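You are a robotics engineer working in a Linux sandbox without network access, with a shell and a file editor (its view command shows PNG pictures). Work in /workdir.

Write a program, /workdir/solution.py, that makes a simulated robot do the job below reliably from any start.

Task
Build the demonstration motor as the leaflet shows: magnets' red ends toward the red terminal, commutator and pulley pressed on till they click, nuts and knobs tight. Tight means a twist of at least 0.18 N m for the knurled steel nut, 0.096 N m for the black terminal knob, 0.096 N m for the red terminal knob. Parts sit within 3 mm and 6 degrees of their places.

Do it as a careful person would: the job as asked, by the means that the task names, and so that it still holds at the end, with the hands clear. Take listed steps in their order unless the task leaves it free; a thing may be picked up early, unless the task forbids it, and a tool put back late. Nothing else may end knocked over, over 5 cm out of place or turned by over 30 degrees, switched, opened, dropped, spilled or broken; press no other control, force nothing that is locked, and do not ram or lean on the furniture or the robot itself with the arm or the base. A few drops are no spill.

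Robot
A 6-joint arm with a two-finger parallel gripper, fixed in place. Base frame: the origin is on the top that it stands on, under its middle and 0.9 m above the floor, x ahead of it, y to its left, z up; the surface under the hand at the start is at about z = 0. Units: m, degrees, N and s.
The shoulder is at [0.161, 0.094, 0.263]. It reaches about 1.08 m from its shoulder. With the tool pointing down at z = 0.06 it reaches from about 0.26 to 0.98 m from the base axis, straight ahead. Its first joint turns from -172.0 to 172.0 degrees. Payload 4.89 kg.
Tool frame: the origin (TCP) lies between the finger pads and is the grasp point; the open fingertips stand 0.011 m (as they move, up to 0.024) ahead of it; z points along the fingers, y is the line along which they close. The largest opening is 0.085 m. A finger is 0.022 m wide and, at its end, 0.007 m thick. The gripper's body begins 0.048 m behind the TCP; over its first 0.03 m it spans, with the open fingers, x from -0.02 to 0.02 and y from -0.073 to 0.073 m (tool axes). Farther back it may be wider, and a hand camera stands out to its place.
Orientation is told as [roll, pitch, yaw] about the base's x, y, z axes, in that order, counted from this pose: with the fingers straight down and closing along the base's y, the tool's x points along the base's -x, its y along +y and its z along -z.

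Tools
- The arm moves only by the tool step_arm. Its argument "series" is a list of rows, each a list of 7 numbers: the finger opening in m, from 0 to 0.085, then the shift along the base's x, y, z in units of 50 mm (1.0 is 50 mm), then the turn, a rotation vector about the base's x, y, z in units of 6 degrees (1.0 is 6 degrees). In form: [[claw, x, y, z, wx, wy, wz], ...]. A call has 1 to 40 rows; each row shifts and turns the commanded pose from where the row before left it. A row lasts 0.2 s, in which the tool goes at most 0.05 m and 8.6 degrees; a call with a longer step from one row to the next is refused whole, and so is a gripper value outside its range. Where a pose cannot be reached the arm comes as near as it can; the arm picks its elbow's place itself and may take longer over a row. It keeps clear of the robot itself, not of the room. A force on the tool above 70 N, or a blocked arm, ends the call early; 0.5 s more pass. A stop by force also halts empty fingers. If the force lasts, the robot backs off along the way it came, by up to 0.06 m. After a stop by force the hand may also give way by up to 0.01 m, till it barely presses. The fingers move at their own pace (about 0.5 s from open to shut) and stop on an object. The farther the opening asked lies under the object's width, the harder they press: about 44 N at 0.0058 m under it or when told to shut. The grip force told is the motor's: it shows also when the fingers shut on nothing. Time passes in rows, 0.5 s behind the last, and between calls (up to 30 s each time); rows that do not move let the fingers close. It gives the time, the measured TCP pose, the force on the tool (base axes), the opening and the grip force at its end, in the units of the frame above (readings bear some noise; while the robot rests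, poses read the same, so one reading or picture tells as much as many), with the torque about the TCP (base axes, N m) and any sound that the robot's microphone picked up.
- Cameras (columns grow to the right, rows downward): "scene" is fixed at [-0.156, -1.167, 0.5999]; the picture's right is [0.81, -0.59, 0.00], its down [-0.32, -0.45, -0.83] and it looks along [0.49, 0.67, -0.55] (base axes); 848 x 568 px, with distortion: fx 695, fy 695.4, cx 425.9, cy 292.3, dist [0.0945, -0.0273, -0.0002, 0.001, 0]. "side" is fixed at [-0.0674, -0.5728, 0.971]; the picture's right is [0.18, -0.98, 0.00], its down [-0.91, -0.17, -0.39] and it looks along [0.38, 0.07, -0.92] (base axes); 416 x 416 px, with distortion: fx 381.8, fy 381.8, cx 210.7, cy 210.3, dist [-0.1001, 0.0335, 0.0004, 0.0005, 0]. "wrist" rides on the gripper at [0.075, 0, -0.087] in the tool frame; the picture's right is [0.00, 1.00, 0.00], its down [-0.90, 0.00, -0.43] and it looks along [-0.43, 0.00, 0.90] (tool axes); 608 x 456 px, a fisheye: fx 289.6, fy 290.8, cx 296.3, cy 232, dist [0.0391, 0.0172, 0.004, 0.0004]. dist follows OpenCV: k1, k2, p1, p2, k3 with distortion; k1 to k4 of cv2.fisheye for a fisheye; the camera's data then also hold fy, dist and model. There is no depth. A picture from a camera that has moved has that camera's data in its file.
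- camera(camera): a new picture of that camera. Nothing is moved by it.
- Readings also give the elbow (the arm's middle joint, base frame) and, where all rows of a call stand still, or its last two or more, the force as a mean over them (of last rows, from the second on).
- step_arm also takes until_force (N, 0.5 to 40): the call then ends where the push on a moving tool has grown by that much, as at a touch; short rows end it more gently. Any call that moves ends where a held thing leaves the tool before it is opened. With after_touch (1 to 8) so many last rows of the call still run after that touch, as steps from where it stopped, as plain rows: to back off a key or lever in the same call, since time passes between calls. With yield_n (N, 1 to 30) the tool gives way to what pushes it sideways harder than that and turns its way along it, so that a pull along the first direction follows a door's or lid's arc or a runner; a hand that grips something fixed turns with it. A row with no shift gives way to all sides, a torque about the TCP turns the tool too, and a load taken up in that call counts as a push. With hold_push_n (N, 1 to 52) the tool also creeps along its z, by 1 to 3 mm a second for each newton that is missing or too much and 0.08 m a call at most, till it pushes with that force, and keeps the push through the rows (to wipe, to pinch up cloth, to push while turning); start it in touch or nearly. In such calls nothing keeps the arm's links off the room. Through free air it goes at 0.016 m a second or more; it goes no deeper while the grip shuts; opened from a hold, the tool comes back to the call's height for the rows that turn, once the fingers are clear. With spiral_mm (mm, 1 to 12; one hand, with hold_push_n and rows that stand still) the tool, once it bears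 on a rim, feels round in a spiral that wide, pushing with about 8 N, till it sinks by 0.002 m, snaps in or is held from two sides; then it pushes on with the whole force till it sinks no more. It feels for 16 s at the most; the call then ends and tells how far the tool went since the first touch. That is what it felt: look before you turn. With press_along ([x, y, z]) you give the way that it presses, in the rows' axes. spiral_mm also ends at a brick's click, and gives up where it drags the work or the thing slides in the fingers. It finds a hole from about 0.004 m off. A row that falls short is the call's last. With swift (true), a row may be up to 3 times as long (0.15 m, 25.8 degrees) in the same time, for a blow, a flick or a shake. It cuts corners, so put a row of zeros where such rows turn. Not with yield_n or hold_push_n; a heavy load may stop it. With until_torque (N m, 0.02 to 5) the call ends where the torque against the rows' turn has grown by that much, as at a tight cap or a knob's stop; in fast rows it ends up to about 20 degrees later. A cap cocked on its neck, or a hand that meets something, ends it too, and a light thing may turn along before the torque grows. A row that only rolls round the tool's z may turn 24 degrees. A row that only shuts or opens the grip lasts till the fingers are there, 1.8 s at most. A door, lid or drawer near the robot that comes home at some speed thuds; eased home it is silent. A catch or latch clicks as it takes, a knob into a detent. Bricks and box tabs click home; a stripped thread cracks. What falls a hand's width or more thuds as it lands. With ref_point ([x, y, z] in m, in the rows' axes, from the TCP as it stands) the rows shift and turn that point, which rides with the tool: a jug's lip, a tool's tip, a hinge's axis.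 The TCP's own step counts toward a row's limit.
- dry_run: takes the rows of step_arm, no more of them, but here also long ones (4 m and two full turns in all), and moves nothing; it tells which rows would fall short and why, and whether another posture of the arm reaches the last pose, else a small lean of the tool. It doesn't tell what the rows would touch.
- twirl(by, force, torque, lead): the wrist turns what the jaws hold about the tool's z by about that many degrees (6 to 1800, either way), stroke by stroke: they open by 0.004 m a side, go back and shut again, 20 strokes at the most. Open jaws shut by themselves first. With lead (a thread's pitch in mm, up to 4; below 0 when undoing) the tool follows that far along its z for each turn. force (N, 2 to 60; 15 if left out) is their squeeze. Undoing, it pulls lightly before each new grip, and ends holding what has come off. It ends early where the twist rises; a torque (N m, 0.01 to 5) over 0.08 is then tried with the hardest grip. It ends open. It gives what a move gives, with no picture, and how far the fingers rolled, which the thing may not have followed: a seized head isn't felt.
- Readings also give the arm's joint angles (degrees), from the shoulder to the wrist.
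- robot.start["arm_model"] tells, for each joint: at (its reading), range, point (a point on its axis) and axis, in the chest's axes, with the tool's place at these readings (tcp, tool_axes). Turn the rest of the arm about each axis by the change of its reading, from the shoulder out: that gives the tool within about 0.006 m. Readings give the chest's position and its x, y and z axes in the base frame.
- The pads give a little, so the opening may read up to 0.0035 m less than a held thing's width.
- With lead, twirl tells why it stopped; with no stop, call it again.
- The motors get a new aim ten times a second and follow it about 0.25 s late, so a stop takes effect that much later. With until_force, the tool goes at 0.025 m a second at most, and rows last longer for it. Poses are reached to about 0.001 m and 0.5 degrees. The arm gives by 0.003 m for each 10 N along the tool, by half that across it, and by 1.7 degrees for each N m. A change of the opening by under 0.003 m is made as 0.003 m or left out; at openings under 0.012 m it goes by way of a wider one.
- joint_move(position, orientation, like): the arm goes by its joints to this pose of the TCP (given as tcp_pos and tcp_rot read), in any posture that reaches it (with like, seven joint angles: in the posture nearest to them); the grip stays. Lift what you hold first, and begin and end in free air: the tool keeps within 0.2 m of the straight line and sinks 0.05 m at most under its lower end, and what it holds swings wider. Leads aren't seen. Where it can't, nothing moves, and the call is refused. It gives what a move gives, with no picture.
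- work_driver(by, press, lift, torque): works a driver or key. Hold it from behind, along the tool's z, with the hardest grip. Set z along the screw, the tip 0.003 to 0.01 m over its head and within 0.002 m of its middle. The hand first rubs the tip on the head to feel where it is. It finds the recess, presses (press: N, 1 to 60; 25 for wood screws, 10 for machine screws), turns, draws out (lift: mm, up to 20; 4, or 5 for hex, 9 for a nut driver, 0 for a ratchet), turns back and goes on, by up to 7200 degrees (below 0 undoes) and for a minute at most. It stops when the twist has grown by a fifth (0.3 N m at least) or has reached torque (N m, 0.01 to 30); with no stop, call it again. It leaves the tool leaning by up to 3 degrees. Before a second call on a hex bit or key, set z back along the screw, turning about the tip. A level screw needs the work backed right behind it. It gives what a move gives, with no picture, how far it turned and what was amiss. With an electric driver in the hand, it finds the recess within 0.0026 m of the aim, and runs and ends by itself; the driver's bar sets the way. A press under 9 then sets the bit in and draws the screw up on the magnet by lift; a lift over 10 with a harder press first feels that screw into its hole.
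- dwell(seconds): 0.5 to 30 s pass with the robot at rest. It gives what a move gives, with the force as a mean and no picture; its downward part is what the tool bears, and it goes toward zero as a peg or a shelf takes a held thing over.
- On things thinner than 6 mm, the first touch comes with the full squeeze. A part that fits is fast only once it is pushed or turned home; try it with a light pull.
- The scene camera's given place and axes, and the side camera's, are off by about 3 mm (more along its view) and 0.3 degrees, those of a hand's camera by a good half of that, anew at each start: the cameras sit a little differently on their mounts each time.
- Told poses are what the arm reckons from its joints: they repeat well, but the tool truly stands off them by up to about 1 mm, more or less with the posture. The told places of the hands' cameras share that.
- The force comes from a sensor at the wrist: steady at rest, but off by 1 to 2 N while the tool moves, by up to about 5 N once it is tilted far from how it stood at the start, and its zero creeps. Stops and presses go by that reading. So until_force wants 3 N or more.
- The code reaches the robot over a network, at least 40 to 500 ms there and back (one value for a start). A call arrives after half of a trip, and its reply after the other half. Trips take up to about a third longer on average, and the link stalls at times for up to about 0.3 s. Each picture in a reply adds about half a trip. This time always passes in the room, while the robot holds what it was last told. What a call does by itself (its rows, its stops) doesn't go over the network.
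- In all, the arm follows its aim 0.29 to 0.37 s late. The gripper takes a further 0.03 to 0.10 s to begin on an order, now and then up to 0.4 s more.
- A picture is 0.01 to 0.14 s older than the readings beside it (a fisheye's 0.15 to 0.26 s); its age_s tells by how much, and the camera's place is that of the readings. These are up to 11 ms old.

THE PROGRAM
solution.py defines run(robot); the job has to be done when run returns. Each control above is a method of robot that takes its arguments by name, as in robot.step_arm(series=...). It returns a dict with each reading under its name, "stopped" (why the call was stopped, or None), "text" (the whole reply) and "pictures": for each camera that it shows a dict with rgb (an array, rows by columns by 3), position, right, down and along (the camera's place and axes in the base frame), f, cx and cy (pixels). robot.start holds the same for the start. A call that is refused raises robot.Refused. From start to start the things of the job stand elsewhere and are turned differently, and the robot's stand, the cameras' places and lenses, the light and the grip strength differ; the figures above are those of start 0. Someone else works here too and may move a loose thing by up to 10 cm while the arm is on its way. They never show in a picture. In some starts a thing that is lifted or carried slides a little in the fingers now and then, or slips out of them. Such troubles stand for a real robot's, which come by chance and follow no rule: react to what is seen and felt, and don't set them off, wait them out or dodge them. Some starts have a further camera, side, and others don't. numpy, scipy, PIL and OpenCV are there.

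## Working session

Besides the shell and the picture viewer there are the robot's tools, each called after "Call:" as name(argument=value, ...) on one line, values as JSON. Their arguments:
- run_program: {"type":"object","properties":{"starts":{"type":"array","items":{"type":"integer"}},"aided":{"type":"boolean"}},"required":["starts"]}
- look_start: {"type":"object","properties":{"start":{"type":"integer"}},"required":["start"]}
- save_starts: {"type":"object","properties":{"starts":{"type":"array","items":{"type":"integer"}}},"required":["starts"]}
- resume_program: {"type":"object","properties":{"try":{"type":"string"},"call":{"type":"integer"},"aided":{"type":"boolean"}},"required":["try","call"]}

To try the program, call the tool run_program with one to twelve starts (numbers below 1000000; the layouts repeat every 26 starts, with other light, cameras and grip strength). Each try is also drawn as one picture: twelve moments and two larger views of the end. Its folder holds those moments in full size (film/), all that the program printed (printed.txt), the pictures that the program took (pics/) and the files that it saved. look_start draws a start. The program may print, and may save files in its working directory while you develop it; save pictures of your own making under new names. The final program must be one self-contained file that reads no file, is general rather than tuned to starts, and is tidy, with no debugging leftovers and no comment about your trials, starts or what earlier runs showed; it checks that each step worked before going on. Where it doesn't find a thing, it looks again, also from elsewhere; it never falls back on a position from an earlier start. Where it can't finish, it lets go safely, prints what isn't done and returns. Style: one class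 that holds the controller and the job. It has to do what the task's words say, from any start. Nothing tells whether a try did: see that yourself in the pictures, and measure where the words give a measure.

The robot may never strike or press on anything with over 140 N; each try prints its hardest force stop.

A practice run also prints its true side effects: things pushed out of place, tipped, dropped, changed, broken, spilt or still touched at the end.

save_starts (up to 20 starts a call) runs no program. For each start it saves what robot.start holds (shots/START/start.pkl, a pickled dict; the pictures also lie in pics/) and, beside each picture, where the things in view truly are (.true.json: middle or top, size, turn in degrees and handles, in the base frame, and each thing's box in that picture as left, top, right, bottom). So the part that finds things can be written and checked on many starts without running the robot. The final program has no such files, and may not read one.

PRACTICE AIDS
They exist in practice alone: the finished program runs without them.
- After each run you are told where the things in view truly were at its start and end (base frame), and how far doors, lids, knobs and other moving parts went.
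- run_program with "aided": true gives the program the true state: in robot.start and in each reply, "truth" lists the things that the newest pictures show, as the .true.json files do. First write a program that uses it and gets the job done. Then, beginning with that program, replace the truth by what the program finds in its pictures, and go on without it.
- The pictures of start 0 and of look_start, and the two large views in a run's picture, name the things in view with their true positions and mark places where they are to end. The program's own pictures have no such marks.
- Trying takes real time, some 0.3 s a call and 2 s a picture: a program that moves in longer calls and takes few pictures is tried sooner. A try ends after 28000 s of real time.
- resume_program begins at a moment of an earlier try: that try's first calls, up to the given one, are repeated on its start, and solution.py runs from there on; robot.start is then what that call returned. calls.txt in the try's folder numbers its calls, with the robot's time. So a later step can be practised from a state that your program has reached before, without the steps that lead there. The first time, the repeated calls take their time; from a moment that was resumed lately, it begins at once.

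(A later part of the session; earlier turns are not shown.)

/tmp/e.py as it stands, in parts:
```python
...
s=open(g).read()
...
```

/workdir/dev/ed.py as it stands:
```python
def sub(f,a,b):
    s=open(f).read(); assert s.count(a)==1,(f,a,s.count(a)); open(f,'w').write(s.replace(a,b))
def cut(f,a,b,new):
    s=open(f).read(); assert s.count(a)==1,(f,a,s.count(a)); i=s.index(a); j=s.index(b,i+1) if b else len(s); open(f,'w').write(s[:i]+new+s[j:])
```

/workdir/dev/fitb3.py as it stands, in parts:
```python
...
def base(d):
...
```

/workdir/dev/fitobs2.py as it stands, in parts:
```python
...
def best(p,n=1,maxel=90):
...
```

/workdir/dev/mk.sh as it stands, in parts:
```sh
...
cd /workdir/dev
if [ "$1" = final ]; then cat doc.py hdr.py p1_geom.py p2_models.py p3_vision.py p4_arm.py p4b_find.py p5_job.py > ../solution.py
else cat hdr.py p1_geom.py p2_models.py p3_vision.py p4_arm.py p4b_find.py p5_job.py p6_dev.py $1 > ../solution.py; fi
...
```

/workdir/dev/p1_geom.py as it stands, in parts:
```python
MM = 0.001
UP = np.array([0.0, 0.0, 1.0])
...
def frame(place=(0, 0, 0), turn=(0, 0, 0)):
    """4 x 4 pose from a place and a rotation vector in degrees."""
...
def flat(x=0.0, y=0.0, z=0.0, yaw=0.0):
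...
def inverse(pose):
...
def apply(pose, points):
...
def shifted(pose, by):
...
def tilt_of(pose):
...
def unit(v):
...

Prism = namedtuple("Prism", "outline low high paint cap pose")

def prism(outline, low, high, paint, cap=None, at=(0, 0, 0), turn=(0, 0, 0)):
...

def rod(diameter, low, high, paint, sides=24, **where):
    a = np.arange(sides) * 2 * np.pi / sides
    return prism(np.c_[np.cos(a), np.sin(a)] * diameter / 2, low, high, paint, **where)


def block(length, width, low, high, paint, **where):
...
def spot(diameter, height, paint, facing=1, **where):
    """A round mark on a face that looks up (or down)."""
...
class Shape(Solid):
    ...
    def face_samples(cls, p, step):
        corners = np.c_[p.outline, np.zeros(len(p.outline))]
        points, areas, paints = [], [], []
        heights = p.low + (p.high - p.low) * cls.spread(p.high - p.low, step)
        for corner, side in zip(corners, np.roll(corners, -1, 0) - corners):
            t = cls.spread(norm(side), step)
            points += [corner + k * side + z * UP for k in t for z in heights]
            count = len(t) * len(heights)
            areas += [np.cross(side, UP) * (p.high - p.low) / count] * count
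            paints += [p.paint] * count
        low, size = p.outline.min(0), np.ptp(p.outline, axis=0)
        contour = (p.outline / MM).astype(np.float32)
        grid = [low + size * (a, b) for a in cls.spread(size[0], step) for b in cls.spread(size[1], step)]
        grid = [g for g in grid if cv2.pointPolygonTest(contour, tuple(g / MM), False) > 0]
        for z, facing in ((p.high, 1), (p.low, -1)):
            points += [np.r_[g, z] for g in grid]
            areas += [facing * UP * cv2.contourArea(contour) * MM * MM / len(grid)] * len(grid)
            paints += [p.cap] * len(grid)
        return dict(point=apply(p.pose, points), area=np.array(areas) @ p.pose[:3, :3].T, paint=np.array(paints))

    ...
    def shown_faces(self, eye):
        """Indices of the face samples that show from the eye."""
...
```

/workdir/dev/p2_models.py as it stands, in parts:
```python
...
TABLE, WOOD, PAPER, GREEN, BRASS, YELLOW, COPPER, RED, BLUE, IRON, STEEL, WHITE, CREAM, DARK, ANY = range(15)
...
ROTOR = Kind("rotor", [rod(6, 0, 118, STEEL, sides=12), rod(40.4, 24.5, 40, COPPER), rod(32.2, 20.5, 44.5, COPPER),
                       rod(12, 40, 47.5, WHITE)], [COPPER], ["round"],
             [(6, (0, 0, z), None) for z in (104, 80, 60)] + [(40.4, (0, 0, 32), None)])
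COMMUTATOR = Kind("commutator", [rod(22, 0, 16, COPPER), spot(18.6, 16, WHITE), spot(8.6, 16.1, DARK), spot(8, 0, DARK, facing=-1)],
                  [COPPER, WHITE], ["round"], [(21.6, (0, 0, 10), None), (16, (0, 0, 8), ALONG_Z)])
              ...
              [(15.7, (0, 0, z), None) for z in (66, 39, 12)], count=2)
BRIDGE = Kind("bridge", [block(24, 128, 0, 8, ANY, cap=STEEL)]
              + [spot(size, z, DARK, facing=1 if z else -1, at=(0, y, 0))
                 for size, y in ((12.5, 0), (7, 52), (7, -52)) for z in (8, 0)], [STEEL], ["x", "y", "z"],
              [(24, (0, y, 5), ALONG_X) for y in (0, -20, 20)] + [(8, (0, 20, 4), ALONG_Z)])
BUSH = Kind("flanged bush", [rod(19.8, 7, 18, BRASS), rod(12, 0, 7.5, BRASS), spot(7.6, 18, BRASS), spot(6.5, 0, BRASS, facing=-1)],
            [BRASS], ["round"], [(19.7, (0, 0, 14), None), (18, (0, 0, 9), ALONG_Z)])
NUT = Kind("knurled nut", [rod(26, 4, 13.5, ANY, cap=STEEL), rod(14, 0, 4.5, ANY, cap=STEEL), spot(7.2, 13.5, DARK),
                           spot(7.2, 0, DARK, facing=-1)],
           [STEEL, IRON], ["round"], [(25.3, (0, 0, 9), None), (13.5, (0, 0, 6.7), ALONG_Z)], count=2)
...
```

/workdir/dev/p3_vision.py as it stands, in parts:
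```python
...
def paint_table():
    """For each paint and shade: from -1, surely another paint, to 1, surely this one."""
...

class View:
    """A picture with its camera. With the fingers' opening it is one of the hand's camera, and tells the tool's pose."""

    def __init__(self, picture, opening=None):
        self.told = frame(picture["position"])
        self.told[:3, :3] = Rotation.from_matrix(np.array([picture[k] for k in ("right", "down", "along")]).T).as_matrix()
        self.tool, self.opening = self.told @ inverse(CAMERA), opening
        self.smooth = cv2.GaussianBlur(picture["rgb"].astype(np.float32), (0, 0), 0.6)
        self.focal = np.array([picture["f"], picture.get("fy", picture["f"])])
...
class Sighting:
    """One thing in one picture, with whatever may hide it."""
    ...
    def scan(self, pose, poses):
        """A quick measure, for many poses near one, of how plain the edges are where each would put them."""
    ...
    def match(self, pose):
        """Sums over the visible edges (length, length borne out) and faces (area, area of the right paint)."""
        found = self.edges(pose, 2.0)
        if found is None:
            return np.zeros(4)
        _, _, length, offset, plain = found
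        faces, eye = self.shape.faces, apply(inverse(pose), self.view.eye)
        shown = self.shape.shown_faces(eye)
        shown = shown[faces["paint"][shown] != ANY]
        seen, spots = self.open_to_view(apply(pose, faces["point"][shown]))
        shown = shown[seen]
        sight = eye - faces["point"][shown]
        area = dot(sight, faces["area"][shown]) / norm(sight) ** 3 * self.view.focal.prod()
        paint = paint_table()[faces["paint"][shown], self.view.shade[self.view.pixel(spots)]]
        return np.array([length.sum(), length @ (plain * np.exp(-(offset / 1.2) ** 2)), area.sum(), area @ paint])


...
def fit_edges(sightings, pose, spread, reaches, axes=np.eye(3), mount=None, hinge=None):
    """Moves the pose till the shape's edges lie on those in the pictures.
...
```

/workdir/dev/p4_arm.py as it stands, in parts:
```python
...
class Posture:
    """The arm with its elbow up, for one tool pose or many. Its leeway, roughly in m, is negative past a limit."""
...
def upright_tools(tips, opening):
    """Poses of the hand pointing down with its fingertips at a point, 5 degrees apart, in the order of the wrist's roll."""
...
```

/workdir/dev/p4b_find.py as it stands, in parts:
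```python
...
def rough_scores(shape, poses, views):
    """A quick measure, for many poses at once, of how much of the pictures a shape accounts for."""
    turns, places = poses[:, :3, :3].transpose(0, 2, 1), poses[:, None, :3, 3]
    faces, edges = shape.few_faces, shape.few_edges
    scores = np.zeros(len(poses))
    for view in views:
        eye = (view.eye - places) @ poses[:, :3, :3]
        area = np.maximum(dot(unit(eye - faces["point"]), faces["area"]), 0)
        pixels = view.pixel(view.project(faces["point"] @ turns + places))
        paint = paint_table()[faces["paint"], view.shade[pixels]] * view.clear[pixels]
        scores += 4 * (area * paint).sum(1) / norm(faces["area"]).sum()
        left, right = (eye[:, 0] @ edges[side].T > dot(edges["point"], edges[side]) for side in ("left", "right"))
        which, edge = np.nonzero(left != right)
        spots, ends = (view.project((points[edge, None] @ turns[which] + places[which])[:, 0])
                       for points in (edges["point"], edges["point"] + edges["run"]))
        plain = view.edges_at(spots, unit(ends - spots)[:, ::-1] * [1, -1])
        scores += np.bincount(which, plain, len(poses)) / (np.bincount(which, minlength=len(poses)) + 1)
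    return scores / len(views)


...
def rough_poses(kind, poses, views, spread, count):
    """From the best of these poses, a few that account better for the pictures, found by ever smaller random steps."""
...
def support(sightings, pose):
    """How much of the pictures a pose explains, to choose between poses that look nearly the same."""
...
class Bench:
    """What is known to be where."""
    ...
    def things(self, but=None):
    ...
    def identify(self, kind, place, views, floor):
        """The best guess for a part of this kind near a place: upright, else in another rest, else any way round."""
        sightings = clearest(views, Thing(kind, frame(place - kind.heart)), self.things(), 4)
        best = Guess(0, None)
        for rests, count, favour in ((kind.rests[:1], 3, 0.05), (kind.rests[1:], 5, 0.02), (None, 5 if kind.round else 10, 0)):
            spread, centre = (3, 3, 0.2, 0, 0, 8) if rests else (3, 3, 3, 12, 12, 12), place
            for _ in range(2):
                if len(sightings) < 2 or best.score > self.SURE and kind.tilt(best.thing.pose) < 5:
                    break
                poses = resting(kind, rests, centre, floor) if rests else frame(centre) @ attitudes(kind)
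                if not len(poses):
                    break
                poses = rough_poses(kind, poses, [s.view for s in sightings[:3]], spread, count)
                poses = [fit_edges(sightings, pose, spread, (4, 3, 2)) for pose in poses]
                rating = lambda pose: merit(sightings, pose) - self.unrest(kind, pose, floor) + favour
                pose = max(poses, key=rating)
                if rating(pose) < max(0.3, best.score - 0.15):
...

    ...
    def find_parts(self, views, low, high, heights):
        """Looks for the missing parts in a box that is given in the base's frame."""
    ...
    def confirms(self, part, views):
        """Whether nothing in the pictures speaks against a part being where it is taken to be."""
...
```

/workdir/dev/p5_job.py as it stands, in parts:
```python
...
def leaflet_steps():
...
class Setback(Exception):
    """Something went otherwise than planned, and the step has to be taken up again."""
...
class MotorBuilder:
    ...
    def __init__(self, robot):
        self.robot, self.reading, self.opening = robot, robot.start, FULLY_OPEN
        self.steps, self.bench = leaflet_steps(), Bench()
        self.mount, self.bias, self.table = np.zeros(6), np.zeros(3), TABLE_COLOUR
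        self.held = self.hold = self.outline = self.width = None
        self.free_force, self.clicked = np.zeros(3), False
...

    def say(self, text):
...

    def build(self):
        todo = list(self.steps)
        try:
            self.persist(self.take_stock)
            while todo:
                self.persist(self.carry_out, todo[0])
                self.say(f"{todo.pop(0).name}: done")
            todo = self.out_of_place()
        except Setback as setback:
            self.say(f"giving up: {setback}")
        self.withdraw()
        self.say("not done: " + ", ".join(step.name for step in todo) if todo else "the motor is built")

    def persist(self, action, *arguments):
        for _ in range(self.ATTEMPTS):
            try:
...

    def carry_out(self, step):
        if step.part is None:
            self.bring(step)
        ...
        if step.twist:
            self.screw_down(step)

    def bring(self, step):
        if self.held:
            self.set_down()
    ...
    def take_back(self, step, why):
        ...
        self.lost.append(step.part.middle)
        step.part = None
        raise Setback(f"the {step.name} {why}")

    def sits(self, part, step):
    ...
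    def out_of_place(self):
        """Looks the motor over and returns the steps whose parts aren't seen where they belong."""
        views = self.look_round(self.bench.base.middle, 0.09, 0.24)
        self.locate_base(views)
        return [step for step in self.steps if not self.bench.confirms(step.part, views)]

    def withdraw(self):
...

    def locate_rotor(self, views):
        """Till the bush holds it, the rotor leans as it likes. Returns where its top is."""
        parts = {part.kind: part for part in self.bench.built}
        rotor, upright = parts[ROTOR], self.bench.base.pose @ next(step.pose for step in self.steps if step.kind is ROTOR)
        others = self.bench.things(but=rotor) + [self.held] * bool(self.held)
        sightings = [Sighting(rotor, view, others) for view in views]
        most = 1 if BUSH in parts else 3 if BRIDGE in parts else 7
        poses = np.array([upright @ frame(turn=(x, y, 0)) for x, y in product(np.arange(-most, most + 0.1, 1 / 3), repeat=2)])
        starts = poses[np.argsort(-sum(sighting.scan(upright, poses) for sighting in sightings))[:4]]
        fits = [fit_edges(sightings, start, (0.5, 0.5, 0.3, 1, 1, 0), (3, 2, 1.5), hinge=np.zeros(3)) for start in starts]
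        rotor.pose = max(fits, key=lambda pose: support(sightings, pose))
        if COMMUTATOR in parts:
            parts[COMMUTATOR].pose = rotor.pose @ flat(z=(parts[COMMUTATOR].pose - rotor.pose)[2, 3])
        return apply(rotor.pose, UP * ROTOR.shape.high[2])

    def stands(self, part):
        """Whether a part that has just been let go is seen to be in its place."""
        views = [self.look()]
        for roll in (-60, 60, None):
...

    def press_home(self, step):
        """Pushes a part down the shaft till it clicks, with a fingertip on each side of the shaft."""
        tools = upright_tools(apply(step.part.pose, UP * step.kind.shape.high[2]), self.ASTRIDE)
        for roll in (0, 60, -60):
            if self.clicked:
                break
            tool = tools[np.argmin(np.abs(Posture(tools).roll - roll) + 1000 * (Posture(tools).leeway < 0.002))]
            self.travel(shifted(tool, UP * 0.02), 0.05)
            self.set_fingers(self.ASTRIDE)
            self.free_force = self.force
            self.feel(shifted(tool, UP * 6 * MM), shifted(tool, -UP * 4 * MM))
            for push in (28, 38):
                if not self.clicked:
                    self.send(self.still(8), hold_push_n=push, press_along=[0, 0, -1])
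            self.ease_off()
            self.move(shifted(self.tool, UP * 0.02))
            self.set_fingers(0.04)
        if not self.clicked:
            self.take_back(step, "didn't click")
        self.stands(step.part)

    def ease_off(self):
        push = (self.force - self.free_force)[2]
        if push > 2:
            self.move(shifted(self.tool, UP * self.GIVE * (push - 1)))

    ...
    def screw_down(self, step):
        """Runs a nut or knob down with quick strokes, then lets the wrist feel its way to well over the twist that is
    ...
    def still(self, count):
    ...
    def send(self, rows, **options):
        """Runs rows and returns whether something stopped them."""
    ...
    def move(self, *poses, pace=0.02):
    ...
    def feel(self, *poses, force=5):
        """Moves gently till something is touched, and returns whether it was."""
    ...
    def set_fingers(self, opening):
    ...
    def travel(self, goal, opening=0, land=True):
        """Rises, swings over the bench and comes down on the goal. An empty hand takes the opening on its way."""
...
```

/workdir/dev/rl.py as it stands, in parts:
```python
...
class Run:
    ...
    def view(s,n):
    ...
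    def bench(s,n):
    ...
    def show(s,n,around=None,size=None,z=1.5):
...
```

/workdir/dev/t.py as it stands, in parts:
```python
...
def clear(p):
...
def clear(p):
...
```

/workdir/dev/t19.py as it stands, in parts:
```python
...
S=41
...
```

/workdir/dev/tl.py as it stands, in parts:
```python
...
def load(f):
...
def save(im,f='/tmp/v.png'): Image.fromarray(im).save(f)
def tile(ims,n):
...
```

```bash
cd /workdir/dev; cp -r /workdir/dev /workdir/dev_033 2>/dev/null; python3 - <<'E'
from ed import *
f='p5_job.py'
cut(f,'    def build(self):','    def persist(','''    def build(self):
        try:
            self.persist(self.take_stock)
            for _ in range(2 * len(self.steps)):
                if self.todo:
                    self.persist(self.advance)
            self.todo = self.todo or self.out_of_place()
        except Setback as setback:
            self.say(f"giving up: {setback}")
        self.withdraw()
        self.say("not done: " + ", ".join(step.name for step in self.todo) if self.todo else "the motor is built")

''')
sub(f,'''    def carry_out(self, step):
        if step.part is None:''','''    def advance(self):
        """Carries out, or goes on with, the first step that is still to do."""
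        step = self.todo[0]
        if step.part is None:''')
sub(f,'''            self.screw_down(step)

    def bring''','''            self.screw_down(step)
        self.say(f"{self.todo.pop(0).name}: done")

    def bring''')
sub(f,'''        self.steps, self.bench = leaflet_steps(), Bench()
''','''        self.steps, self.bench = leaflet_steps(), Bench()
        self.todo = list(self.steps)
''')
sub(f,'''        step.part = None
        raise Setback(f"the {step.name} {why}")''','''        step.part = None
        self.todo = [other for other in self.steps if other is step or other in self.todo]
        raise Setback(f"the {step.name} {why}")''')
sub(f,'''        return [step for step in self.steps if not self.bench.confirms(step.part, views)]''','''        return [step for step in self.steps if not step.pressed and not self.bench.confirms(step.part, views)]''')
sub(f,'''        """Looks the motor over and returns the steps whose parts aren't seen where they belong."""''','''        """Looks the motor over and returns the steps whose parts neither clicked home nor are seen where they belong."""''')
cut(f,'    def locate_rotor(self, views):','    def stands(','''    def locate_rotor(self, views):
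        """Till the bush holds it, the rotor has some play in its cup. Returns where its top is."""
        parts, step = {part.kind: part for part in self.bench.built}, next(step for step in self.steps if step.kind is ROTOR)
        rotor, upright = step.part, self.bench.base.pose @ step.pose
        others = self.bench.things(but=rotor) + [self.held] * bool(self.held)
        sightings = [Sighting(rotor, view, others) for view in views]
        most = 1 if BUSH in parts else 3 if COMMUTATOR in parts else 9
        poses = np.array([upright @ frame(turn=(x, y, 0)) for x, y in product(np.arange(-most, most + 0.1, 1 / 3), repeat=2)])
        starts = poses[np.argsort(-sum(sighting.scan(upright, poses) for sighting in sightings))[:4]]
        fits = [fit_edges(sightings, start, (0.5, 0.5, 0.3, 1, 1, 0), (3, 2, 1.5), hinge=np.zeros(3)) for start in starts]
        rotor.pose = max(fits, key=lambda pose: support(sightings, pose))
        if COMMUTATOR in parts:
            parts[COMMUTATOR].pose = rotor.pose @ flat(z=(parts[COMMUTATOR].pose - rotor.pose)[2, 3])
        elif tilt_of(rotor.pose) > 3:
            self.take_back(step, "doesn't stand in its cup")
        return apply(rotor.pose, UP * ROTOR.shape.high[2])

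''')
cut(f,'    def press_home(self, step):','    def ease_off(','''    def press_home(self, step):
        for roll in (0, 60, -60):
            if self.clicked or not self.press(step.part, roll):
                break
        if not self.clicked:
            self.take_back(step, "didn't click")
        self.stands(step.part)

    def press(self, part, roll):
        """Pushes a part down the shaft with a fingertip on each side of the shaft. Returns whether it was felt there."""
        tools = upright_tools(apply(part.pose, UP * part.shape.high[2]), self.ASTRIDE)
        tool = tools[np.argmin(np.abs(Posture(tools).roll - roll) + 1000 * (Posture(tools).leeway < 0.002))]
        self.travel(shifted(tool, UP * 0.02), 0.05)
        self.set_fingers(self.ASTRIDE)
        self.free_force = self.force
        felt = self.feel(shifted(tool, UP * 6 * MM), shifted(tool, -UP * 4 * MM))
        for push in (28, 38):
            if felt and not self.clicked:
                self.send(self.still(8), hold_push_n=push, press_along=[0, 0, -1])
        self.ease_off()
        self.move(shifted(self.tool, UP * 0.02))
        self.set_fingers(0.04)
        return felt

''')
f='p4b_find.py'
sub(f,'''                poses = rough_poses(kind, poses, [s.view for s in sightings[:3]], spread, count)
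''','''                if best.thing and not rests:
                    poses = np.array([best.thing.pose, *poses])
                poses = rough_poses(kind, poses, [s.view for s in sightings[:3]], spread, count)
''')
sub(f,'''        paint = paint_table()[faces["paint"], view.shade[pixels]] * view.clear[pixels]''','''        paint = paint_table()[looks, view.shade[pixels]] * view.clear[pixels]''')
sub(f,'''    scores = np.zeros(len(poses))
    for view''','''    scores, looks = np.zeros(len(poses)), looks_of(faces, poses)
    for view''')
f='p3_vision.py'
sub(f,'''class View:''','''def looks_of(faces, pose):
    """The paints that faces show at a pose, or at many. Steel mirrors what is round it, unless it faces up."""
    return np.where((faces["paint"] == STEEL) & (pose[..., 2, :3] @ unit(faces["area"]).T < 0.7), ANY, faces["paint"])


class View:''')
sub(f,'''        shown = self.shape.shown_faces(eye)
        shown = shown[faces["paint"][shown] != ANY]''','''        shown, looks = self.shape.shown_faces(eye), looks_of(faces, pose)
        shown = shown[looks[shown] != ANY]''')
sub(f,'''paint_table()[faces["paint"][shown], self.view''','''paint_table()[looks[shown], self.view''')
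f='p2_models.py'
sub(f,'block(24, 128, 0, 8, ANY, cap=STEEL)','block(24, 128, 0, 8, STEEL)')
sub(f,'''[rod(26, 4, 13.5, ANY, cap=STEEL), rod(14, 0, 4.5, ANY, cap=STEEL), spot(7.2, 13.5, DARK),
                           spot(7.2, 0, DARK, facing=-1)],''','''[rod(26, 4, 13.5, STEEL), rod(14, 0, 4.5, STEEL), spot(7.2, 13.5, DARK), spot(7.2, 0, DARK, facing=-1)],''')
E
grep -n "cap=" p*.py; cat lib.py | head -30; cat tall.py; cat > t22.py <<'E'
from rl import *
def redo(run,ns,kind,at,reach,heights=np.arange(0.008,0.05,0.009)):
    r=Run(run); b=r.bench(ns[-1]); V=[r.view(n) for n in ns]; b.loose=[t for t in b.loose if t.kind is not kind]; b.built=[t for t in b.built if t.kind is not kind]
    t0=time.time(); b.find_parts(V,np.array(at)-reach,np.array(at)+reach,heights)
    print(run,ns[0],[((apply(inverse(b.base.pose),t.middle)*1000).round(),'tilt %.0f'%tilt_of(t.pose),'%.2f'%t.score) for t in b.loose if t.kind is kind],'%.0fs'%(time.time()-t0))
for n in (59,63,104,110,114): redo('033_start23',list(range(n,n+4)),ROTOR,(-.15,-.06),.05)
for n in (101,105): redo('033_start18',list(range(n,n+4)),BRIDGE,(.12,.02),.1)
redo('033_start23',[124,128,129],ROTOR,(0,0),.1,np.arange(.008,.14,.009))
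E
python3 t22.py
```

```text
p1_geom.py:84:def prism(outline, low, high, paint, cap=None, at=(0, 0, 0), turn=(0, 0, 0)):
import sys,time,pickle,os
for _f in ('hdr','p1_geom','p2_models','p3_vision','p4_arm','p4b_find','p5_job'):
    exec(compile(open('/workdir/dev/%s.py'%_f).read(),'/workdir/dev/'+_f+'.py','exec'))
from tl import save,tile,plane,Cam,load
from tp import *
G=[]; old=Bench.identify
def ident(s,*a):
    g=old(s,*a); G.append(g); return g
Bench.identify=ident
F=pickle.load(open('furn.pkl','rb'))
for S in map(int,sys.argv[1:]):
    B,V=load_views(S); b=Bench(); b.base=Thing(BASE,B); t0=time.time(); b.find_fixtures(V); G.clear()
    pickle.dump([(t.kind.name,t.pose) for t in b.fixtures[1:]],open('/tmp/furn%d.pkl'%S,'wb'))
    print(S,[(t.kind.name[:6],*((inverse(B)@t.pose)[:2,3]*1000).round().tolist(),round(float(yaw_of(inverse(B)@t.pose)),1)) for t in b.fixtures[1:]])
    b.find_parts(V,b.LOW,b.HIGH,np.arange(0.008, 0.05, 0.009)); T=truth(S); line='   %.0fs '%(time.time()-t0); sc={id(g.thing):g.score for g in G}
    for t in b.loose:
        m=min(T,key=lambda o:norm(o.middle-t.middle)); d=norm(m.middle-t.middle); line+='%s %.2f'%(t.kind.name[-4:],sc[id(t)])
        ok=m.kind is t.kind and d<.003 and abs(uptilt(t)-min(m.tilt,180-m.tilt))<6 and (m.tilt>3 or t.kind.angle_between(t.pose,m.pose)<6)
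        if t.kind in (PULLEY,RED_KNOB) and d>.02: line+=' t%.0f'%uptilt(t)
        elif not ok: line+=' BAD(%s d%.0f t%.0f/%.0f a%.0f)'%(m.kind.name[-4:],d*1000,uptilt(t),m.tilt,t.kind.angle_between(t.pose,m.pose))
        line+=', '
    rej=[g for g in G if g.thing and g.thing not in b.loose and g.score>.4 and not overlaps(g.thing,b.loose)]
    print(line,'MISSING' if len(b.loose)<18 else '',[k.name for k in PARTS if b.missing(k)],'rej',[(g.thing.kind.name[-4:],round(float(g.score),2)) for g in rej],flush=True)
    pickle.dump([(t.kind.name,t.pose) for t in b.loose],open('/tmp/loose%d.pkl'%S,'wb'))
033_start23 59 [(array([-157.,  -62.,   18.]), 'tilt 97', '0.69')] 3s
033_start23 63 [(array([-157.,  -63.,   18.]), 'tilt 97', '0.66')] 12s
033_start23 104 [(array([-157.,  -64.,   18.]), 'tilt 96', '0.68')] 7s
033_start23 110 [(array([-157.,  -64.,   18.]), 'tilt 96', '0.68')] 18s
033_start23 114 [(array([-157.,  -64.,   18.]), 'tilt 97', '0.65')] 14s
033_start18 101 [(array([123.,  20.,  13.]), 'tilt 82', '0.90')] 7s
033_start18 105 [(array([121.,  20.,  12.]), 'tilt 86', '0.89')] 5s
033_start23 124 [(array([ 1.,  7., 81.]), 'tilt 17', '0.69')] 11s
```

```bash
cd /workdir/dev; python3 - <<'E'
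from ed import *
f='p1_geom.py'
sub(f,'"outline low high paint cap pose"','"outline low high paint pose"')
cut(f,'def prism(outline','def rod(','''def prism(outline, low, high, paint, at=(0, 0, 0), turn=(0, 0, 0)):
    return Prism(np.asarray(outline, float) * MM, low * MM, high * MM, paint, frame(np.asarray(at) * MM, turn))


''')
sub(f,'        points, areas, paints = [], [], []\n','        points, areas = [], []\n')
sub(f,'            paints += [p.paint] * count\n','')
sub(f,'            paints += [p.cap] * len(grid)\n','')
sub(f,'paint=np.array(paints))','paint=np.full(len(points), p.paint))')
E
(python3 tall.py 28 31 33 35 39 41 > /tmp/a1.txt 2>&1 &  python3 tall.py 45 46 48 49 50 > /tmp/a2.txt 2>&1; wait); cat /tmp/a1.txt /tmp/a2.txt | cut -c1-330
```

```text
28 [('tray', -212.0, 35.0, 0.0), ('tray w', 221.0, 22.0, -1.3), ('rack', -378.0, 30.0, -179.9), ('leafle', 2.0, 208.0, 0.1), ('leafle', -616.0, 209.0, -0.2)]
   40s idge 0.89, gnet 0.86, gnet 0.83, otor 0.82, lder 0.71, lder 0.71, llar 0.62, llar 0.61, shoe 0.79, shoe 0.73, lley 0.74 t0,  nut 0.76,  nut 0.71, ator 0.62, knob 0.83 t0, knob 0.76, bush 0.80,  cup 0.74,   [] rej [('llar', 0.42)]
31 [('tray', -226.0, 28.0, 1.2), ('tray w', 212.0, 35.0, -0.2), ('rack', -379.0, 30.0, -0.1), ('leafle', 2.0, 208.0, -0.0), ('leafle', -617.0, 209.0, -0.4)]
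   29s idge 0.87, gnet 0.89, gnet 0.88, otor 0.79, lder 0.74, lder 0.74, llar 0.65, llar 0.64, shoe 0.86, shoe 0.78, lley 0.82 t0,  nut 0.88,  nut 0.86, ator 0.74, knob 0.80 t0, knob 0.79, bush 0.77,  cup 0.80,   [] rej []
33 [('tray', -223.0, 19.0, -1.9), ('tray w', 217.0, 41.0, -3.9), ('rack', -379.0, 30.0, -0.1), ('leafle', -615.0, 209.0, -0.1), ('leafle', 11.0, 208.0, 0.0)]
   26s idge 0.93, gnet 0.93, gnet 0.92, otor 0.88, lder 0.84, lder 0.79, llar 0.74, llar 0.73, shoe 0.83, shoe 0.80, lley 0.77 t0,  nut 0.87,  nut 0.86, ator 0.72, knob 0.90 t0, knob 0.82, bush 0.85,  cup 0.82,   [] rej []
35 [('tray', -212.0, 35.0, -0.0), ('tray w', 239.0, 30.0, 1.0), ('rack', -379.0, 30.0, 180.0), ('leafle', -12.0, 208.0, 0.1), ('leafle', -618.0, 209.0, -0.2)]
   19s idge 0.93, gnet 0.91, gnet 0.89, otor 0.85, lder 0.83, lder 0.83, llar 0.75, llar 0.74, shoe 0.92, shoe 0.81, lley 0.69 t49,  nut 0.90,  nut 0.84, ator 0.68, knob 0.90 t0, knob 0.85, bush 0.86,  cup 0.86,   [] rej []
39 [('tray', -198.0, 41.0, 1.0), ('tray w', 212.0, 35.0, -0.1), ('rack', -378.0, 30.0, 180.0), ('leafle', -616.0, 209.0, -0.3), ('leafle', 11.0, 208.0, -0.0)]
   22s idge 0.92, gnet 0.91, gnet 0.89, otor 0.84, lder 0.80, lder 0.79, llar 0.72, llar 0.69, shoe 0.88, shoe 0.84, lley 0.71 t49,  nut 0.88,  nut 0.86, ator 0.61, knob 0.86 t0, knob 0.76, bush 0.84,  cup 0.85,   [] rej []
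41 [('tray', -226.0, 30.0, 4.5), ('tray w', 231.0, -3.0, 0.7), ('rack', -378.0, 30.0, 179.9), ('leafle', 28.0, 203.0, 0.8), ('leafle', -616.0, 209.0, -0.5)]
   25s idge 0.88, gnet 0.90, gnet 0.88, otor 0.86, lder 0.82, lder 0.80, llar 0.72, llar 0.70, shoe 0.85, shoe 0.84, lley 0.76 t0,  nut 0.83, ator 0.71, knob 0.88 t0, knob 0.84, bush 0.73,  cup 0.77,  MISSING ['knurled nut'] rej []
45 [('tray', -212.0, 35.0, -0.0), ('tray w', 245.0, 5.0, -6.2), ('rack', -379.0, 30.0, 179.9), ('leafle', 2.0, 208.0, 0.0), ('leafle', -616.0, 209.0, -0.3)]
   23s idge 0.92, gnet 0.92, gnet 0.89, otor 0.85, lder 0.83, lder 0.81, llar 0.72, llar 0.72, shoe 0.81, shoe 0.77, lley 0.64 t52,  nut 0.83,  nut 0.82, ator 0.69, knob 0.88 t0, knob 0.80, bush 0.83,  cup 0.86,   [] rej []
46 [('tray', -208.0, 18.0, 179.7), ('tray w', 227.0, 45.0, -2.9), ('rack', -379.0, 30.0, -180.0), ('leafle', 2.0, 208.0, 0.1), ('leafle', -616.0, 208.0, -0.2)]
   21s idge 0.83, gnet 0.90, gnet 0.89, otor 0.79, lder 0.78, lder 0.78, llar 0.72, llar 0.68, shoe 0.87, shoe 0.72, lley 0.84 t0,  nut 0.82,  nut 0.82, ator 0.65, knob 0.87 t0, knob 0.80, bush 0.80,  cup 0.75,   [] rej []
48 [('tray', -212.0, 35.0, 0.0), ('tray w', 222.0, 25.0, -2.9), ('rack', -379.0, 30.0, -179.7), ('leafle', 7.0, 207.0, -0.2), ('leafle', -616.0, 209.0, -0.1)]
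   37s idge 0.83, gnet 0.86, gnet 0.81, otor 0.76, lder 0.73, lder 0.69, llar 0.65, llar 0.64, shoe 0.79, shoe 0.78, lley 0.78 t0,  nut 0.78,  nut 0.74, ator 0.66, knob 0.77 t0, knob 0.77, bush 0.71,  cup 0.74,   [] rej [('ator', 0.46)]
49 [('tray', -217.0, 26.0, -0.2), ('tray w', 212.0, 35.0, -0.1), ('rack', -379.0, 30.0, -179.8), ('leafle', -616.0, 209.0, -0.1), ('leafle', 12.0, 208.0, -0.0)]
   25s idge 0.88, gnet 0.91, gnet 0.88, otor 0.87, lder 0.83, lder 0.74, llar 0.76, llar 0.71, shoe 0.86, shoe 0.86, lley 0.68 t55,  nut 0.90,  nut 0.86, ator 0.77, knob 0.87 t0, knob 0.82, bush 0.74,  cup 0.86,   [] rej []
50 [('tray', -212.0, 35.0, 0.1), ('tray w', 204.0, 32.0, 3.0), ('rack', -378.0, 30.0, 0.0), ('leafle', 2.0, 209.0, 0.0), ('leafle', -616.0, 209.0, -0.2)]
   21s idge 0.88, gnet 0.93, gnet 0.87, otor 0.82, lder 0.83, lder 0.78, llar 0.73, llar 0.71, shoe 0.89, shoe 0.82, lley 0.82 t0,  nut 0.89,  nut 0.85, ator 0.69, knob 0.88 t0, knob 0.80, bush 0.85,  cup 0.83,   [] rej []
```

```bash
cd /workdir/dev; cat t19.py; ls ../shots | tr '\n' ' '; python3 - <<'E'
import json,glob
for f in glob.glob('/workdir/shots/15/pics/*scene*.true.json')+glob.glob('/workdir/shots/41/pics/*scene*.true.json'):
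    print(f); d=json.load(open(f)); d=d['things'] if isinstance(d,dict) else d
    for t in d: print({k:v for k,v in t.items() if k in('name','centre','middle','yaw','size','top')})
E
grep -n "== \|plan flanged" ../runs/033_start15/log.txt | cut -c1-160 | tail -60; ls ../runs/033_start15 ../runs/033_start15/film
```

```text
from tp import *
KN={k.name:k for k in PARTS}
class R: pass
S=41
b,V=bench(S); b.loose=[Thing(KN[n],p) for n,p in pickle.load(open('/tmp/loose%d.pkl'%S,'rb'))]
r=R(); r.start=pickle.load(open('/workdir/shots/%d/start.pkl'%(S%26),'rb')); M=MotorBuilder(r); M.bench=b
for st in M.steps[:12]:
    b.loose.remove(next(p for p in b.loose if p.kind is st.kind)); M.record(st)
part=next(p for p in b.loose if p.kind is BUSH)
if __name__=='__main__':
    print(apply(inverse(b.base.pose),part.middle)*1000, tilt_of(part.pose))
    g=grasps_of(BUSH); tools=part.pose@g.tool; P=Posture(tools); backed=tools@M.BACK_OFF
    lee=np.minimum(P.leeway,Posture(shifted(backed,UP*.03)).leeway); ov=M.overview(but=part); ter=Terrain(b.things(but=part),part.middle)
    ok=(lean_of(tools)<80)&(lee>.002); print(len(tools),ok.sum(),(ok&ov.clears(P)).sum())
    idx=np.flatnonzero(ok&(g.width>.019)); pr=np.vstack(hand_probes(24))
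    leaf=[t for t in b.fixtures if t.kind is LEAFLET][0]
    res=[]
    for i in idx:
        p=apply(tools[i],pr); d=-leaf.depth_of(p).max(); res.append((d,p[:,2].min(),ter.headroom(tools[i][None],pr,0)[0],lean_of(tools[i]),yaw_of(inverse(b.base.pose)@tools[i]),lee[i],ov.clears(Posture(tools[i]))))
    for x in sorted(res,key=lambda x:-min(x[2],.01)-x[0]*.01)[:25]: print(np.array(x)*[1000,1000,1000,1,1,1000,1])
    t0=time.time(); p=M.nudge_plan(part); print(p and (p[0],lean_of(p[1]),b.base.pose[:3,:3].T@(p[2]-p[1])[:3,3]*1000),time.time()-t0)
0 1 10 11 12 13 14 15 16 17 18 19 2 20 21 22 23 24 25 3 4 5 6 7 8 9 /workdir/shots/15/pics/000_scene.true.json
{'name': 'bearing cup', 'centre': [0.43, -0.305, 0.01], 'size': [0.018, 0.018, 0.02], 'yaw': 172.0}
{'name': 'wound rotor', 'centre': [0.443, -0.219, 0.068], 'size': [0.04, 0.04, 0.118], 'yaw': -96.0}
{'name': 'pole shoe', 'centre': [0.536, -0.356, 0.023], 'size': [0.016, 0.036, 0.046], 'yaw': -133.0}
{'name': 'bar magnet', 'centre': [0.458, -0.098, 0.017], 'size': [0.055, 0.022, 0.016], 'yaw': 40.0}
{'name': 'brush holder', 'centre': [0.833, -0.421, 0.043], 'size': [0.054, 0.016, 0.068], 'yaw': 136.0}
{'name': 'bridge pillar', 'centre': [0.86, -0.374, 0.048], 'size': [0.016, 0.015, 0.078], 'yaw': -44.0}
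{'name': 'pole shoe', 'centre': [0.356, -0.215, 0.027], 'size': [0.016, 0.036, 0.046], 'yaw': -41.0}
{'name': 'bar magnet', 'centre': [0.604, -0.475, 0.008], 'size': [0.055, 0.022, 0.016], 'yaw': -112.0}
{'name': 'brush holder', 'centre': [0.795, -0.46, 0.043], 'size': [0.054, 0.016, 0.068], 'yaw': 136.0}
{'name': 'bridge pillar', 'centre': [0.907, -0.42, 0.048], 'size': [0.016, 0.015, 0.078], 'yaw': -44.0}
{'name': 'bearing bridge', 'centre': [0.83, -0.505, 0.022], 'size': [0.024, 0.128, 0.008], 'yaw': -44.0}
{'name': 'flanged bush', 'centre': [1.038, -0.303, 0.009], 'size': [0.02, 0.019, 0.018], 'yaw': 20.0}
{'name': 'copper commutator', 'centre': [0.716, -0.175, 0.008], 'size': [0.022, 0.021, 0.016], 'yaw': 60.0}
{'name': 'knurled steel nut', 'centre': [0.685, -0.568, 0.012], 'size': [0.026, 0.025, 0.013], 'yaw': -46.0}
{'name': 'black terminal knob', 'centre': [0.756, -0.278, 0.009], 'size': [0.02, 0.02, 0.017], 'yaw': 103.0}
{'name': 'knurled steel nut', 'centre': [0.879, -0.596, 0.007], 'size': [0.026, 0.025, 0.013], 'yaw': 1.0}
240:== t349 [687 s real, cpu 89] second magnet: done
266:== t385 [756 s real, cpu 101] rotor: done
304:== t436 [845 s real, cpu 106] commutator: done
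332:== t470 [910 s real, cpu 109] first brush holder: done
359:== t504 [972 s real, cpu 112] second brush holder: done
381:== t540 [1037 s real, cpu 121] first pillar: done
402:== t569 [1091 s real, cpu 125] second pillar: done
412:== t588 [1119 s real, cpu 129] the bridge slipped out of the fingers
454:== t647 [1226 s real, cpu 144] bridge: done
495:   plan flanged bush [271.7 286.9   9. ] tilt 0 None cpu 0.4
496:   plan flanged bush [271.7 286.9   9. ] tilt 0 None cpu 0.1
497:   plan flanged bush [271.7 286.9   9. ] tilt 0 None cpu 0.1
498:   plan flanged bush [271.7 286.9   9. ] tilt 0 None cpu 0.1
499:== t723 [1354 s real, cpu 161] pushing the flanged bush into the open
504:== t743 [1375 s real, cpu 161] no way found to take the flanged bush to its place
517:   plan flanged bush [270.7 294.3   9.1] tilt 0 None cpu 0.1
518:   plan flanged bush [270.7 294.3   9.1] tilt 0 None cpu 0.1
519:   plan flanged bush [270.7 294.3   9.1] tilt 0 None cpu 0.1
520:   plan flanged bush [270.7 294.3   9.1] tilt 0 None cpu 0.1
521:== t763 [1409 s real, cpu 168] no way found to take the flanged bush to its place
584:== t886 [1593 s real, cpu 196] no flanged bush was found
625:   plan flanged bush [270.9 294.9   9.6] tilt 0 None cpu 0.1
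626:   plan flanged bush [270.9 294.9   9.6] tilt 0 None cpu 0.1
627:   plan flanged bush [270.9 294.9   9.6] tilt 0 None cpu 0.1
628:   plan flanged bush [270.9 294.9   9.6] tilt 0 None cpu 0.1
629:== t967 [1725 s real, cpu 216] no way found to take the flanged bush to its place
642:   plan flanged bush [271.1 295.4   9. ] tilt 0 None cpu 0.1
643:   plan flanged bush [271.1 295.4   9. ] tilt 0 None cpu 0.1
644:   plan flanged bush [271.1 295.4   9. ] tilt 0 None cpu 0.1
645:   plan flanged bush [271.1 295.4   9. ] tilt 0 None cpu 0.1
646:== t989 [1757 s real, cpu 221] no way found to take the flanged bush to its place
709:== t1108 [1949 s real, cpu 247] no flanged bush was found
755:   plan flanged bush [270.9 295.    9.2] tilt 0 None cpu 0.1
756:   plan flanged bush [270.9 295.    9.2] tilt 0 None cpu 0.1
757:   plan flanged bush [270.9 295.    9.2] tilt 0 None cpu 0.1
758:   plan flanged bush [270.9 295.    9.2] tilt 0 None cpu 0.1
759:== t1189 [2078 s real, cpu 268] no way found to take the flanged bush to its place
771:   plan flanged bush [271.9 296.2   8. ] tilt 0 None cpu 0.1
772:   plan flanged bush [271.9 296.2   8. ] tilt 0 None cpu 0.1
773:   plan flanged bush [271.9 296.2   8. ] tilt 0 None cpu 0.1
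774:   plan flanged bush [271.9 296.2   8. ] tilt 0 None cpu 0.1
775:== t1218 [2121 s real, cpu 274] no way found to take the flanged bush to its place
789:   plan flanged bush [271.3 295.5   8.6] tilt 0 None cpu 0.1
790:   plan flanged bush [271.3 295.5   8.6] tilt 0 None cpu 0.1
791:   plan flanged bush [271.3 295.5   8.6] tilt 0 None cpu 0.1
792:   plan flanged bush [271.3 295.5   8.6] tilt 0 None cpu 0.1
793:== t1236 [2159 s real, cpu 279] no way found to take the flanged bush to its place
854:== t1356 [2369 s real, cpu 306] no flanged bush was found
896:   plan flanged bush [271.1 295.    9. ] tilt 0 None cpu 0.1
897:   plan flanged bush [271.1 295.    9. ] tilt 0 None cpu 0.1
898:   plan flanged bush [271.1 295.    9. ] tilt 0 None cpu 0.1
899:   plan flanged bush [271.1 295.    9. ] tilt 0 None cpu 0.1
900:== t1436 [2504 s real, cpu 324] no way found to take the flanged bush to its place
914:   plan flanged bush [270.8 294.7   9. ] tilt 0 None cpu 0.1
915:   plan flanged bush [270.8 294.7   9. ] tilt 0 None cpu 0.1
916:   plan flanged bush [270.8 294.7   9. ] tilt 0 None cpu 0.1
917:   plan flanged bush [270.8 294.7   9. ] tilt 0 None cpu 0.1
918:== t1458 [2541 s real, cpu 331] no way found to take the flanged bush to its place
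919:== t1458 [2541 s real, cpu 331] giving up: too many setbacks
921:== t1468 [2550 s real, cpu 331] not done: flanged bush, first nut, second nut, pulley, red knob, black knob
../runs/033_start15:
calls.txt
film
film.png
log.txt
pics
printed.txt
solution.py
states.pkl

../runs/033_start15/film:
00_0s.png
01_45s.png
02_113s.png
03_173s.png
04_253s.png
05_363s.png
06_454s.png
07_653s.png
08_907s.png
09_1118s.png
10_1312s.png
11_1468s.png
```

```bash
cd /workdir/dev; python3 t19.py; sed -n 495,522p ../runs/033_start15/log.txt | cut -c1-200; python3 - <<'E'
from rl import *
r=Run('033_start15')
ns=[n for n in r.S if 690<r.S[n]['time']<765]; print(ns)
save(tile([r.show(n,z=1) for n in ns[-8:-2]],2))
E
```

```text
[273.13 288.54   8.92] 0.0
16632 633 84
[  -0.82  -15.56  -87.56   60.   -110.18   12.27    0.  ]
[ -1.09   7.84 -87.56  60.    69.82  12.27   0.  ]
[  -1.3   -12.59  -89.66   60.   -110.18   10.97    0.  ]
[ -1.33  10.81 -89.66  60.    69.82  10.97   0.  ]
[  -1.     -5.89  -91.41   52.5  -110.18   17.25    0.  ]
[ -1.1    0.15 -91.41  52.5   69.82  17.25   0.  ]
[ -0.56   8.08 -92.18  52.5   69.82  14.55   0.  ]
[  -0.88    2.05  -92.18   52.5  -110.18   14.55    0.  ]
[  -0.81   -2.53  -92.95   52.5  -110.18   15.27    0.  ]
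[ -0.94   3.51 -92.95  52.5   69.82  15.27   0.  ]
[ -1.3   10.65 -94.65  52.5   69.82  12.79   0.  ]
[  -1.37    4.61  -94.65   52.5  -110.18   12.79    0.  ]
[  -0.96  -24.22  -94.96   60.   -110.18   13.7     0.  ]
[ -1.21  -0.82 -94.96  60.    69.82  13.7    0.  ]
[ -1.34   2.29 -95.73  52.5   69.82  13.97   0.  ]
[  -1.35   -3.75  -95.73   52.5  -110.18   13.97    0.  ]
[  -1.34  -20.39  -96.89   60.   -110.18   12.3     0.  ]
[ -1.41   3.01 -96.89  60.    69.82  12.3    0.  ]
[ -0.71   1.01 -97.3   60.    69.82   9.49   0.  ]
[  -1.21  -22.39  -97.3    60.   -110.18    9.49    0.  ]
[ -1.13   4.19 -97.41  45.    69.82  11.21   1.  ]
[  -1.46    4.19  -97.41   45.   -110.18   11.21    1.  ]
[  -1.3     2.78  -97.7    37.5  -110.18    4.36    1.  ]
[ -1.5    2.78 -97.7   37.5   69.82   4.36   1.  ]
[  -1.2     8.43  -98.01   45.   -110.18    9.85    1.  ]
None 1.6007375717163086
   plan flanged bush [271.7 286.9   9. ] tilt 0 None cpu 0.4
   plan flanged bush [271.7 286.9   9. ] tilt 0 None cpu 0.1
   plan flanged bush [271.7 286.9   9. ] tilt 0 None cpu 0.1
   plan flanged bush [271.7 286.9   9. ] tilt 0 None cpu 0.1
== t723 [1354 s real, cpu 161] pushing the flanged bush into the open
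  #334 t735 nudge/travel  n28 tcp [269.5 231.9  89.7] F[-1.9  3.8  0.2] Tz-0.53 w0.0 j7 -156
  #335 t739 nudge/feel {'until_force': 5} n15 tcp [278.9 256.1  34.6] F[-1.6  3.9  0.5] Tz-0.52 w0.0 j7 -154
  #336 t741 nudge/feel {'until_force': 5} n3 tcp [275.5 269.4  35. ] F[-1.8  3.1  0.3] Tz-0.48 w0.0 j7 -153
  #337 t743 nudge/feel {'until_force': 15} n8 tcp [265.9 245.9  59.7] F[-1.8  3.5  0. ] Tz-0.51 w0.0 j7 -155
== t743 [1375 s real, cpu 161] no way found to take the flanged bush to its place
  #338 t752 look_round/look_at/travel  n36 tcp [194.4 222.4 147.1] F[-2.9  2.4 -0.2] Tz-0.35 w85.1 j7 52
   pic 129 look_round/look_at/look
  #340 t756 look_round/look_at/travel  n12 tcp [247.3 199.3 111.8] F[-0.9  4.5  1.5] Tz-0.47 w85.1 j7 7
   pic 130 look_round/look_at/look
  #342 t759 look_round/look_at/travel  n12 tcp [245.3 204.   95.4] F[-1.8  0.8  0.3] Tz-0.10 w85.1 j7 45
   pic 131 look_round/look_at/look
  #344 t763 look_round/look_at/travel  n10 tcp [294.7 210.5  85.5] F[-2.8  2.9 -0.4] Tz-0.40 w85.1 j7 20
   pic 132 look_round/look_at/look
   base False [0. 0. 0.] 0.00 like 0.00
     guess knurled nut [244. 267.  37.] tilt 78 score 0.39
     guess flanged bush [271. 294.   9.] tilt 0 score 0.46
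   find_parts missing ['knurled nut'] cpu 5
   plan flanged bush [270.7 294.3   9.1] tilt 0 None cpu 0.1
   plan flanged bush [270.7 294.3   9.1] tilt 0 None cpu 0.1
   plan flanged bush [270.7 294.3   9.1] tilt 0 None cpu 0.1
   plan flanged bush [270.7 294.3   9.1] tilt 0 None cpu 0.1
== t763 [1409 s real, cpu 168] no way found to take the flanged bush to its place
  #346 t774 survey/look_at/travel  n24 tcp [-228.6 -175.   178.2] F[-1.1 -0.3  0.2] Tz-0.01 w85.1 j7 -3
[120, 121, 122, 123, 124, 125, 126, 127, 128, 129, 130, 131, 132]
```

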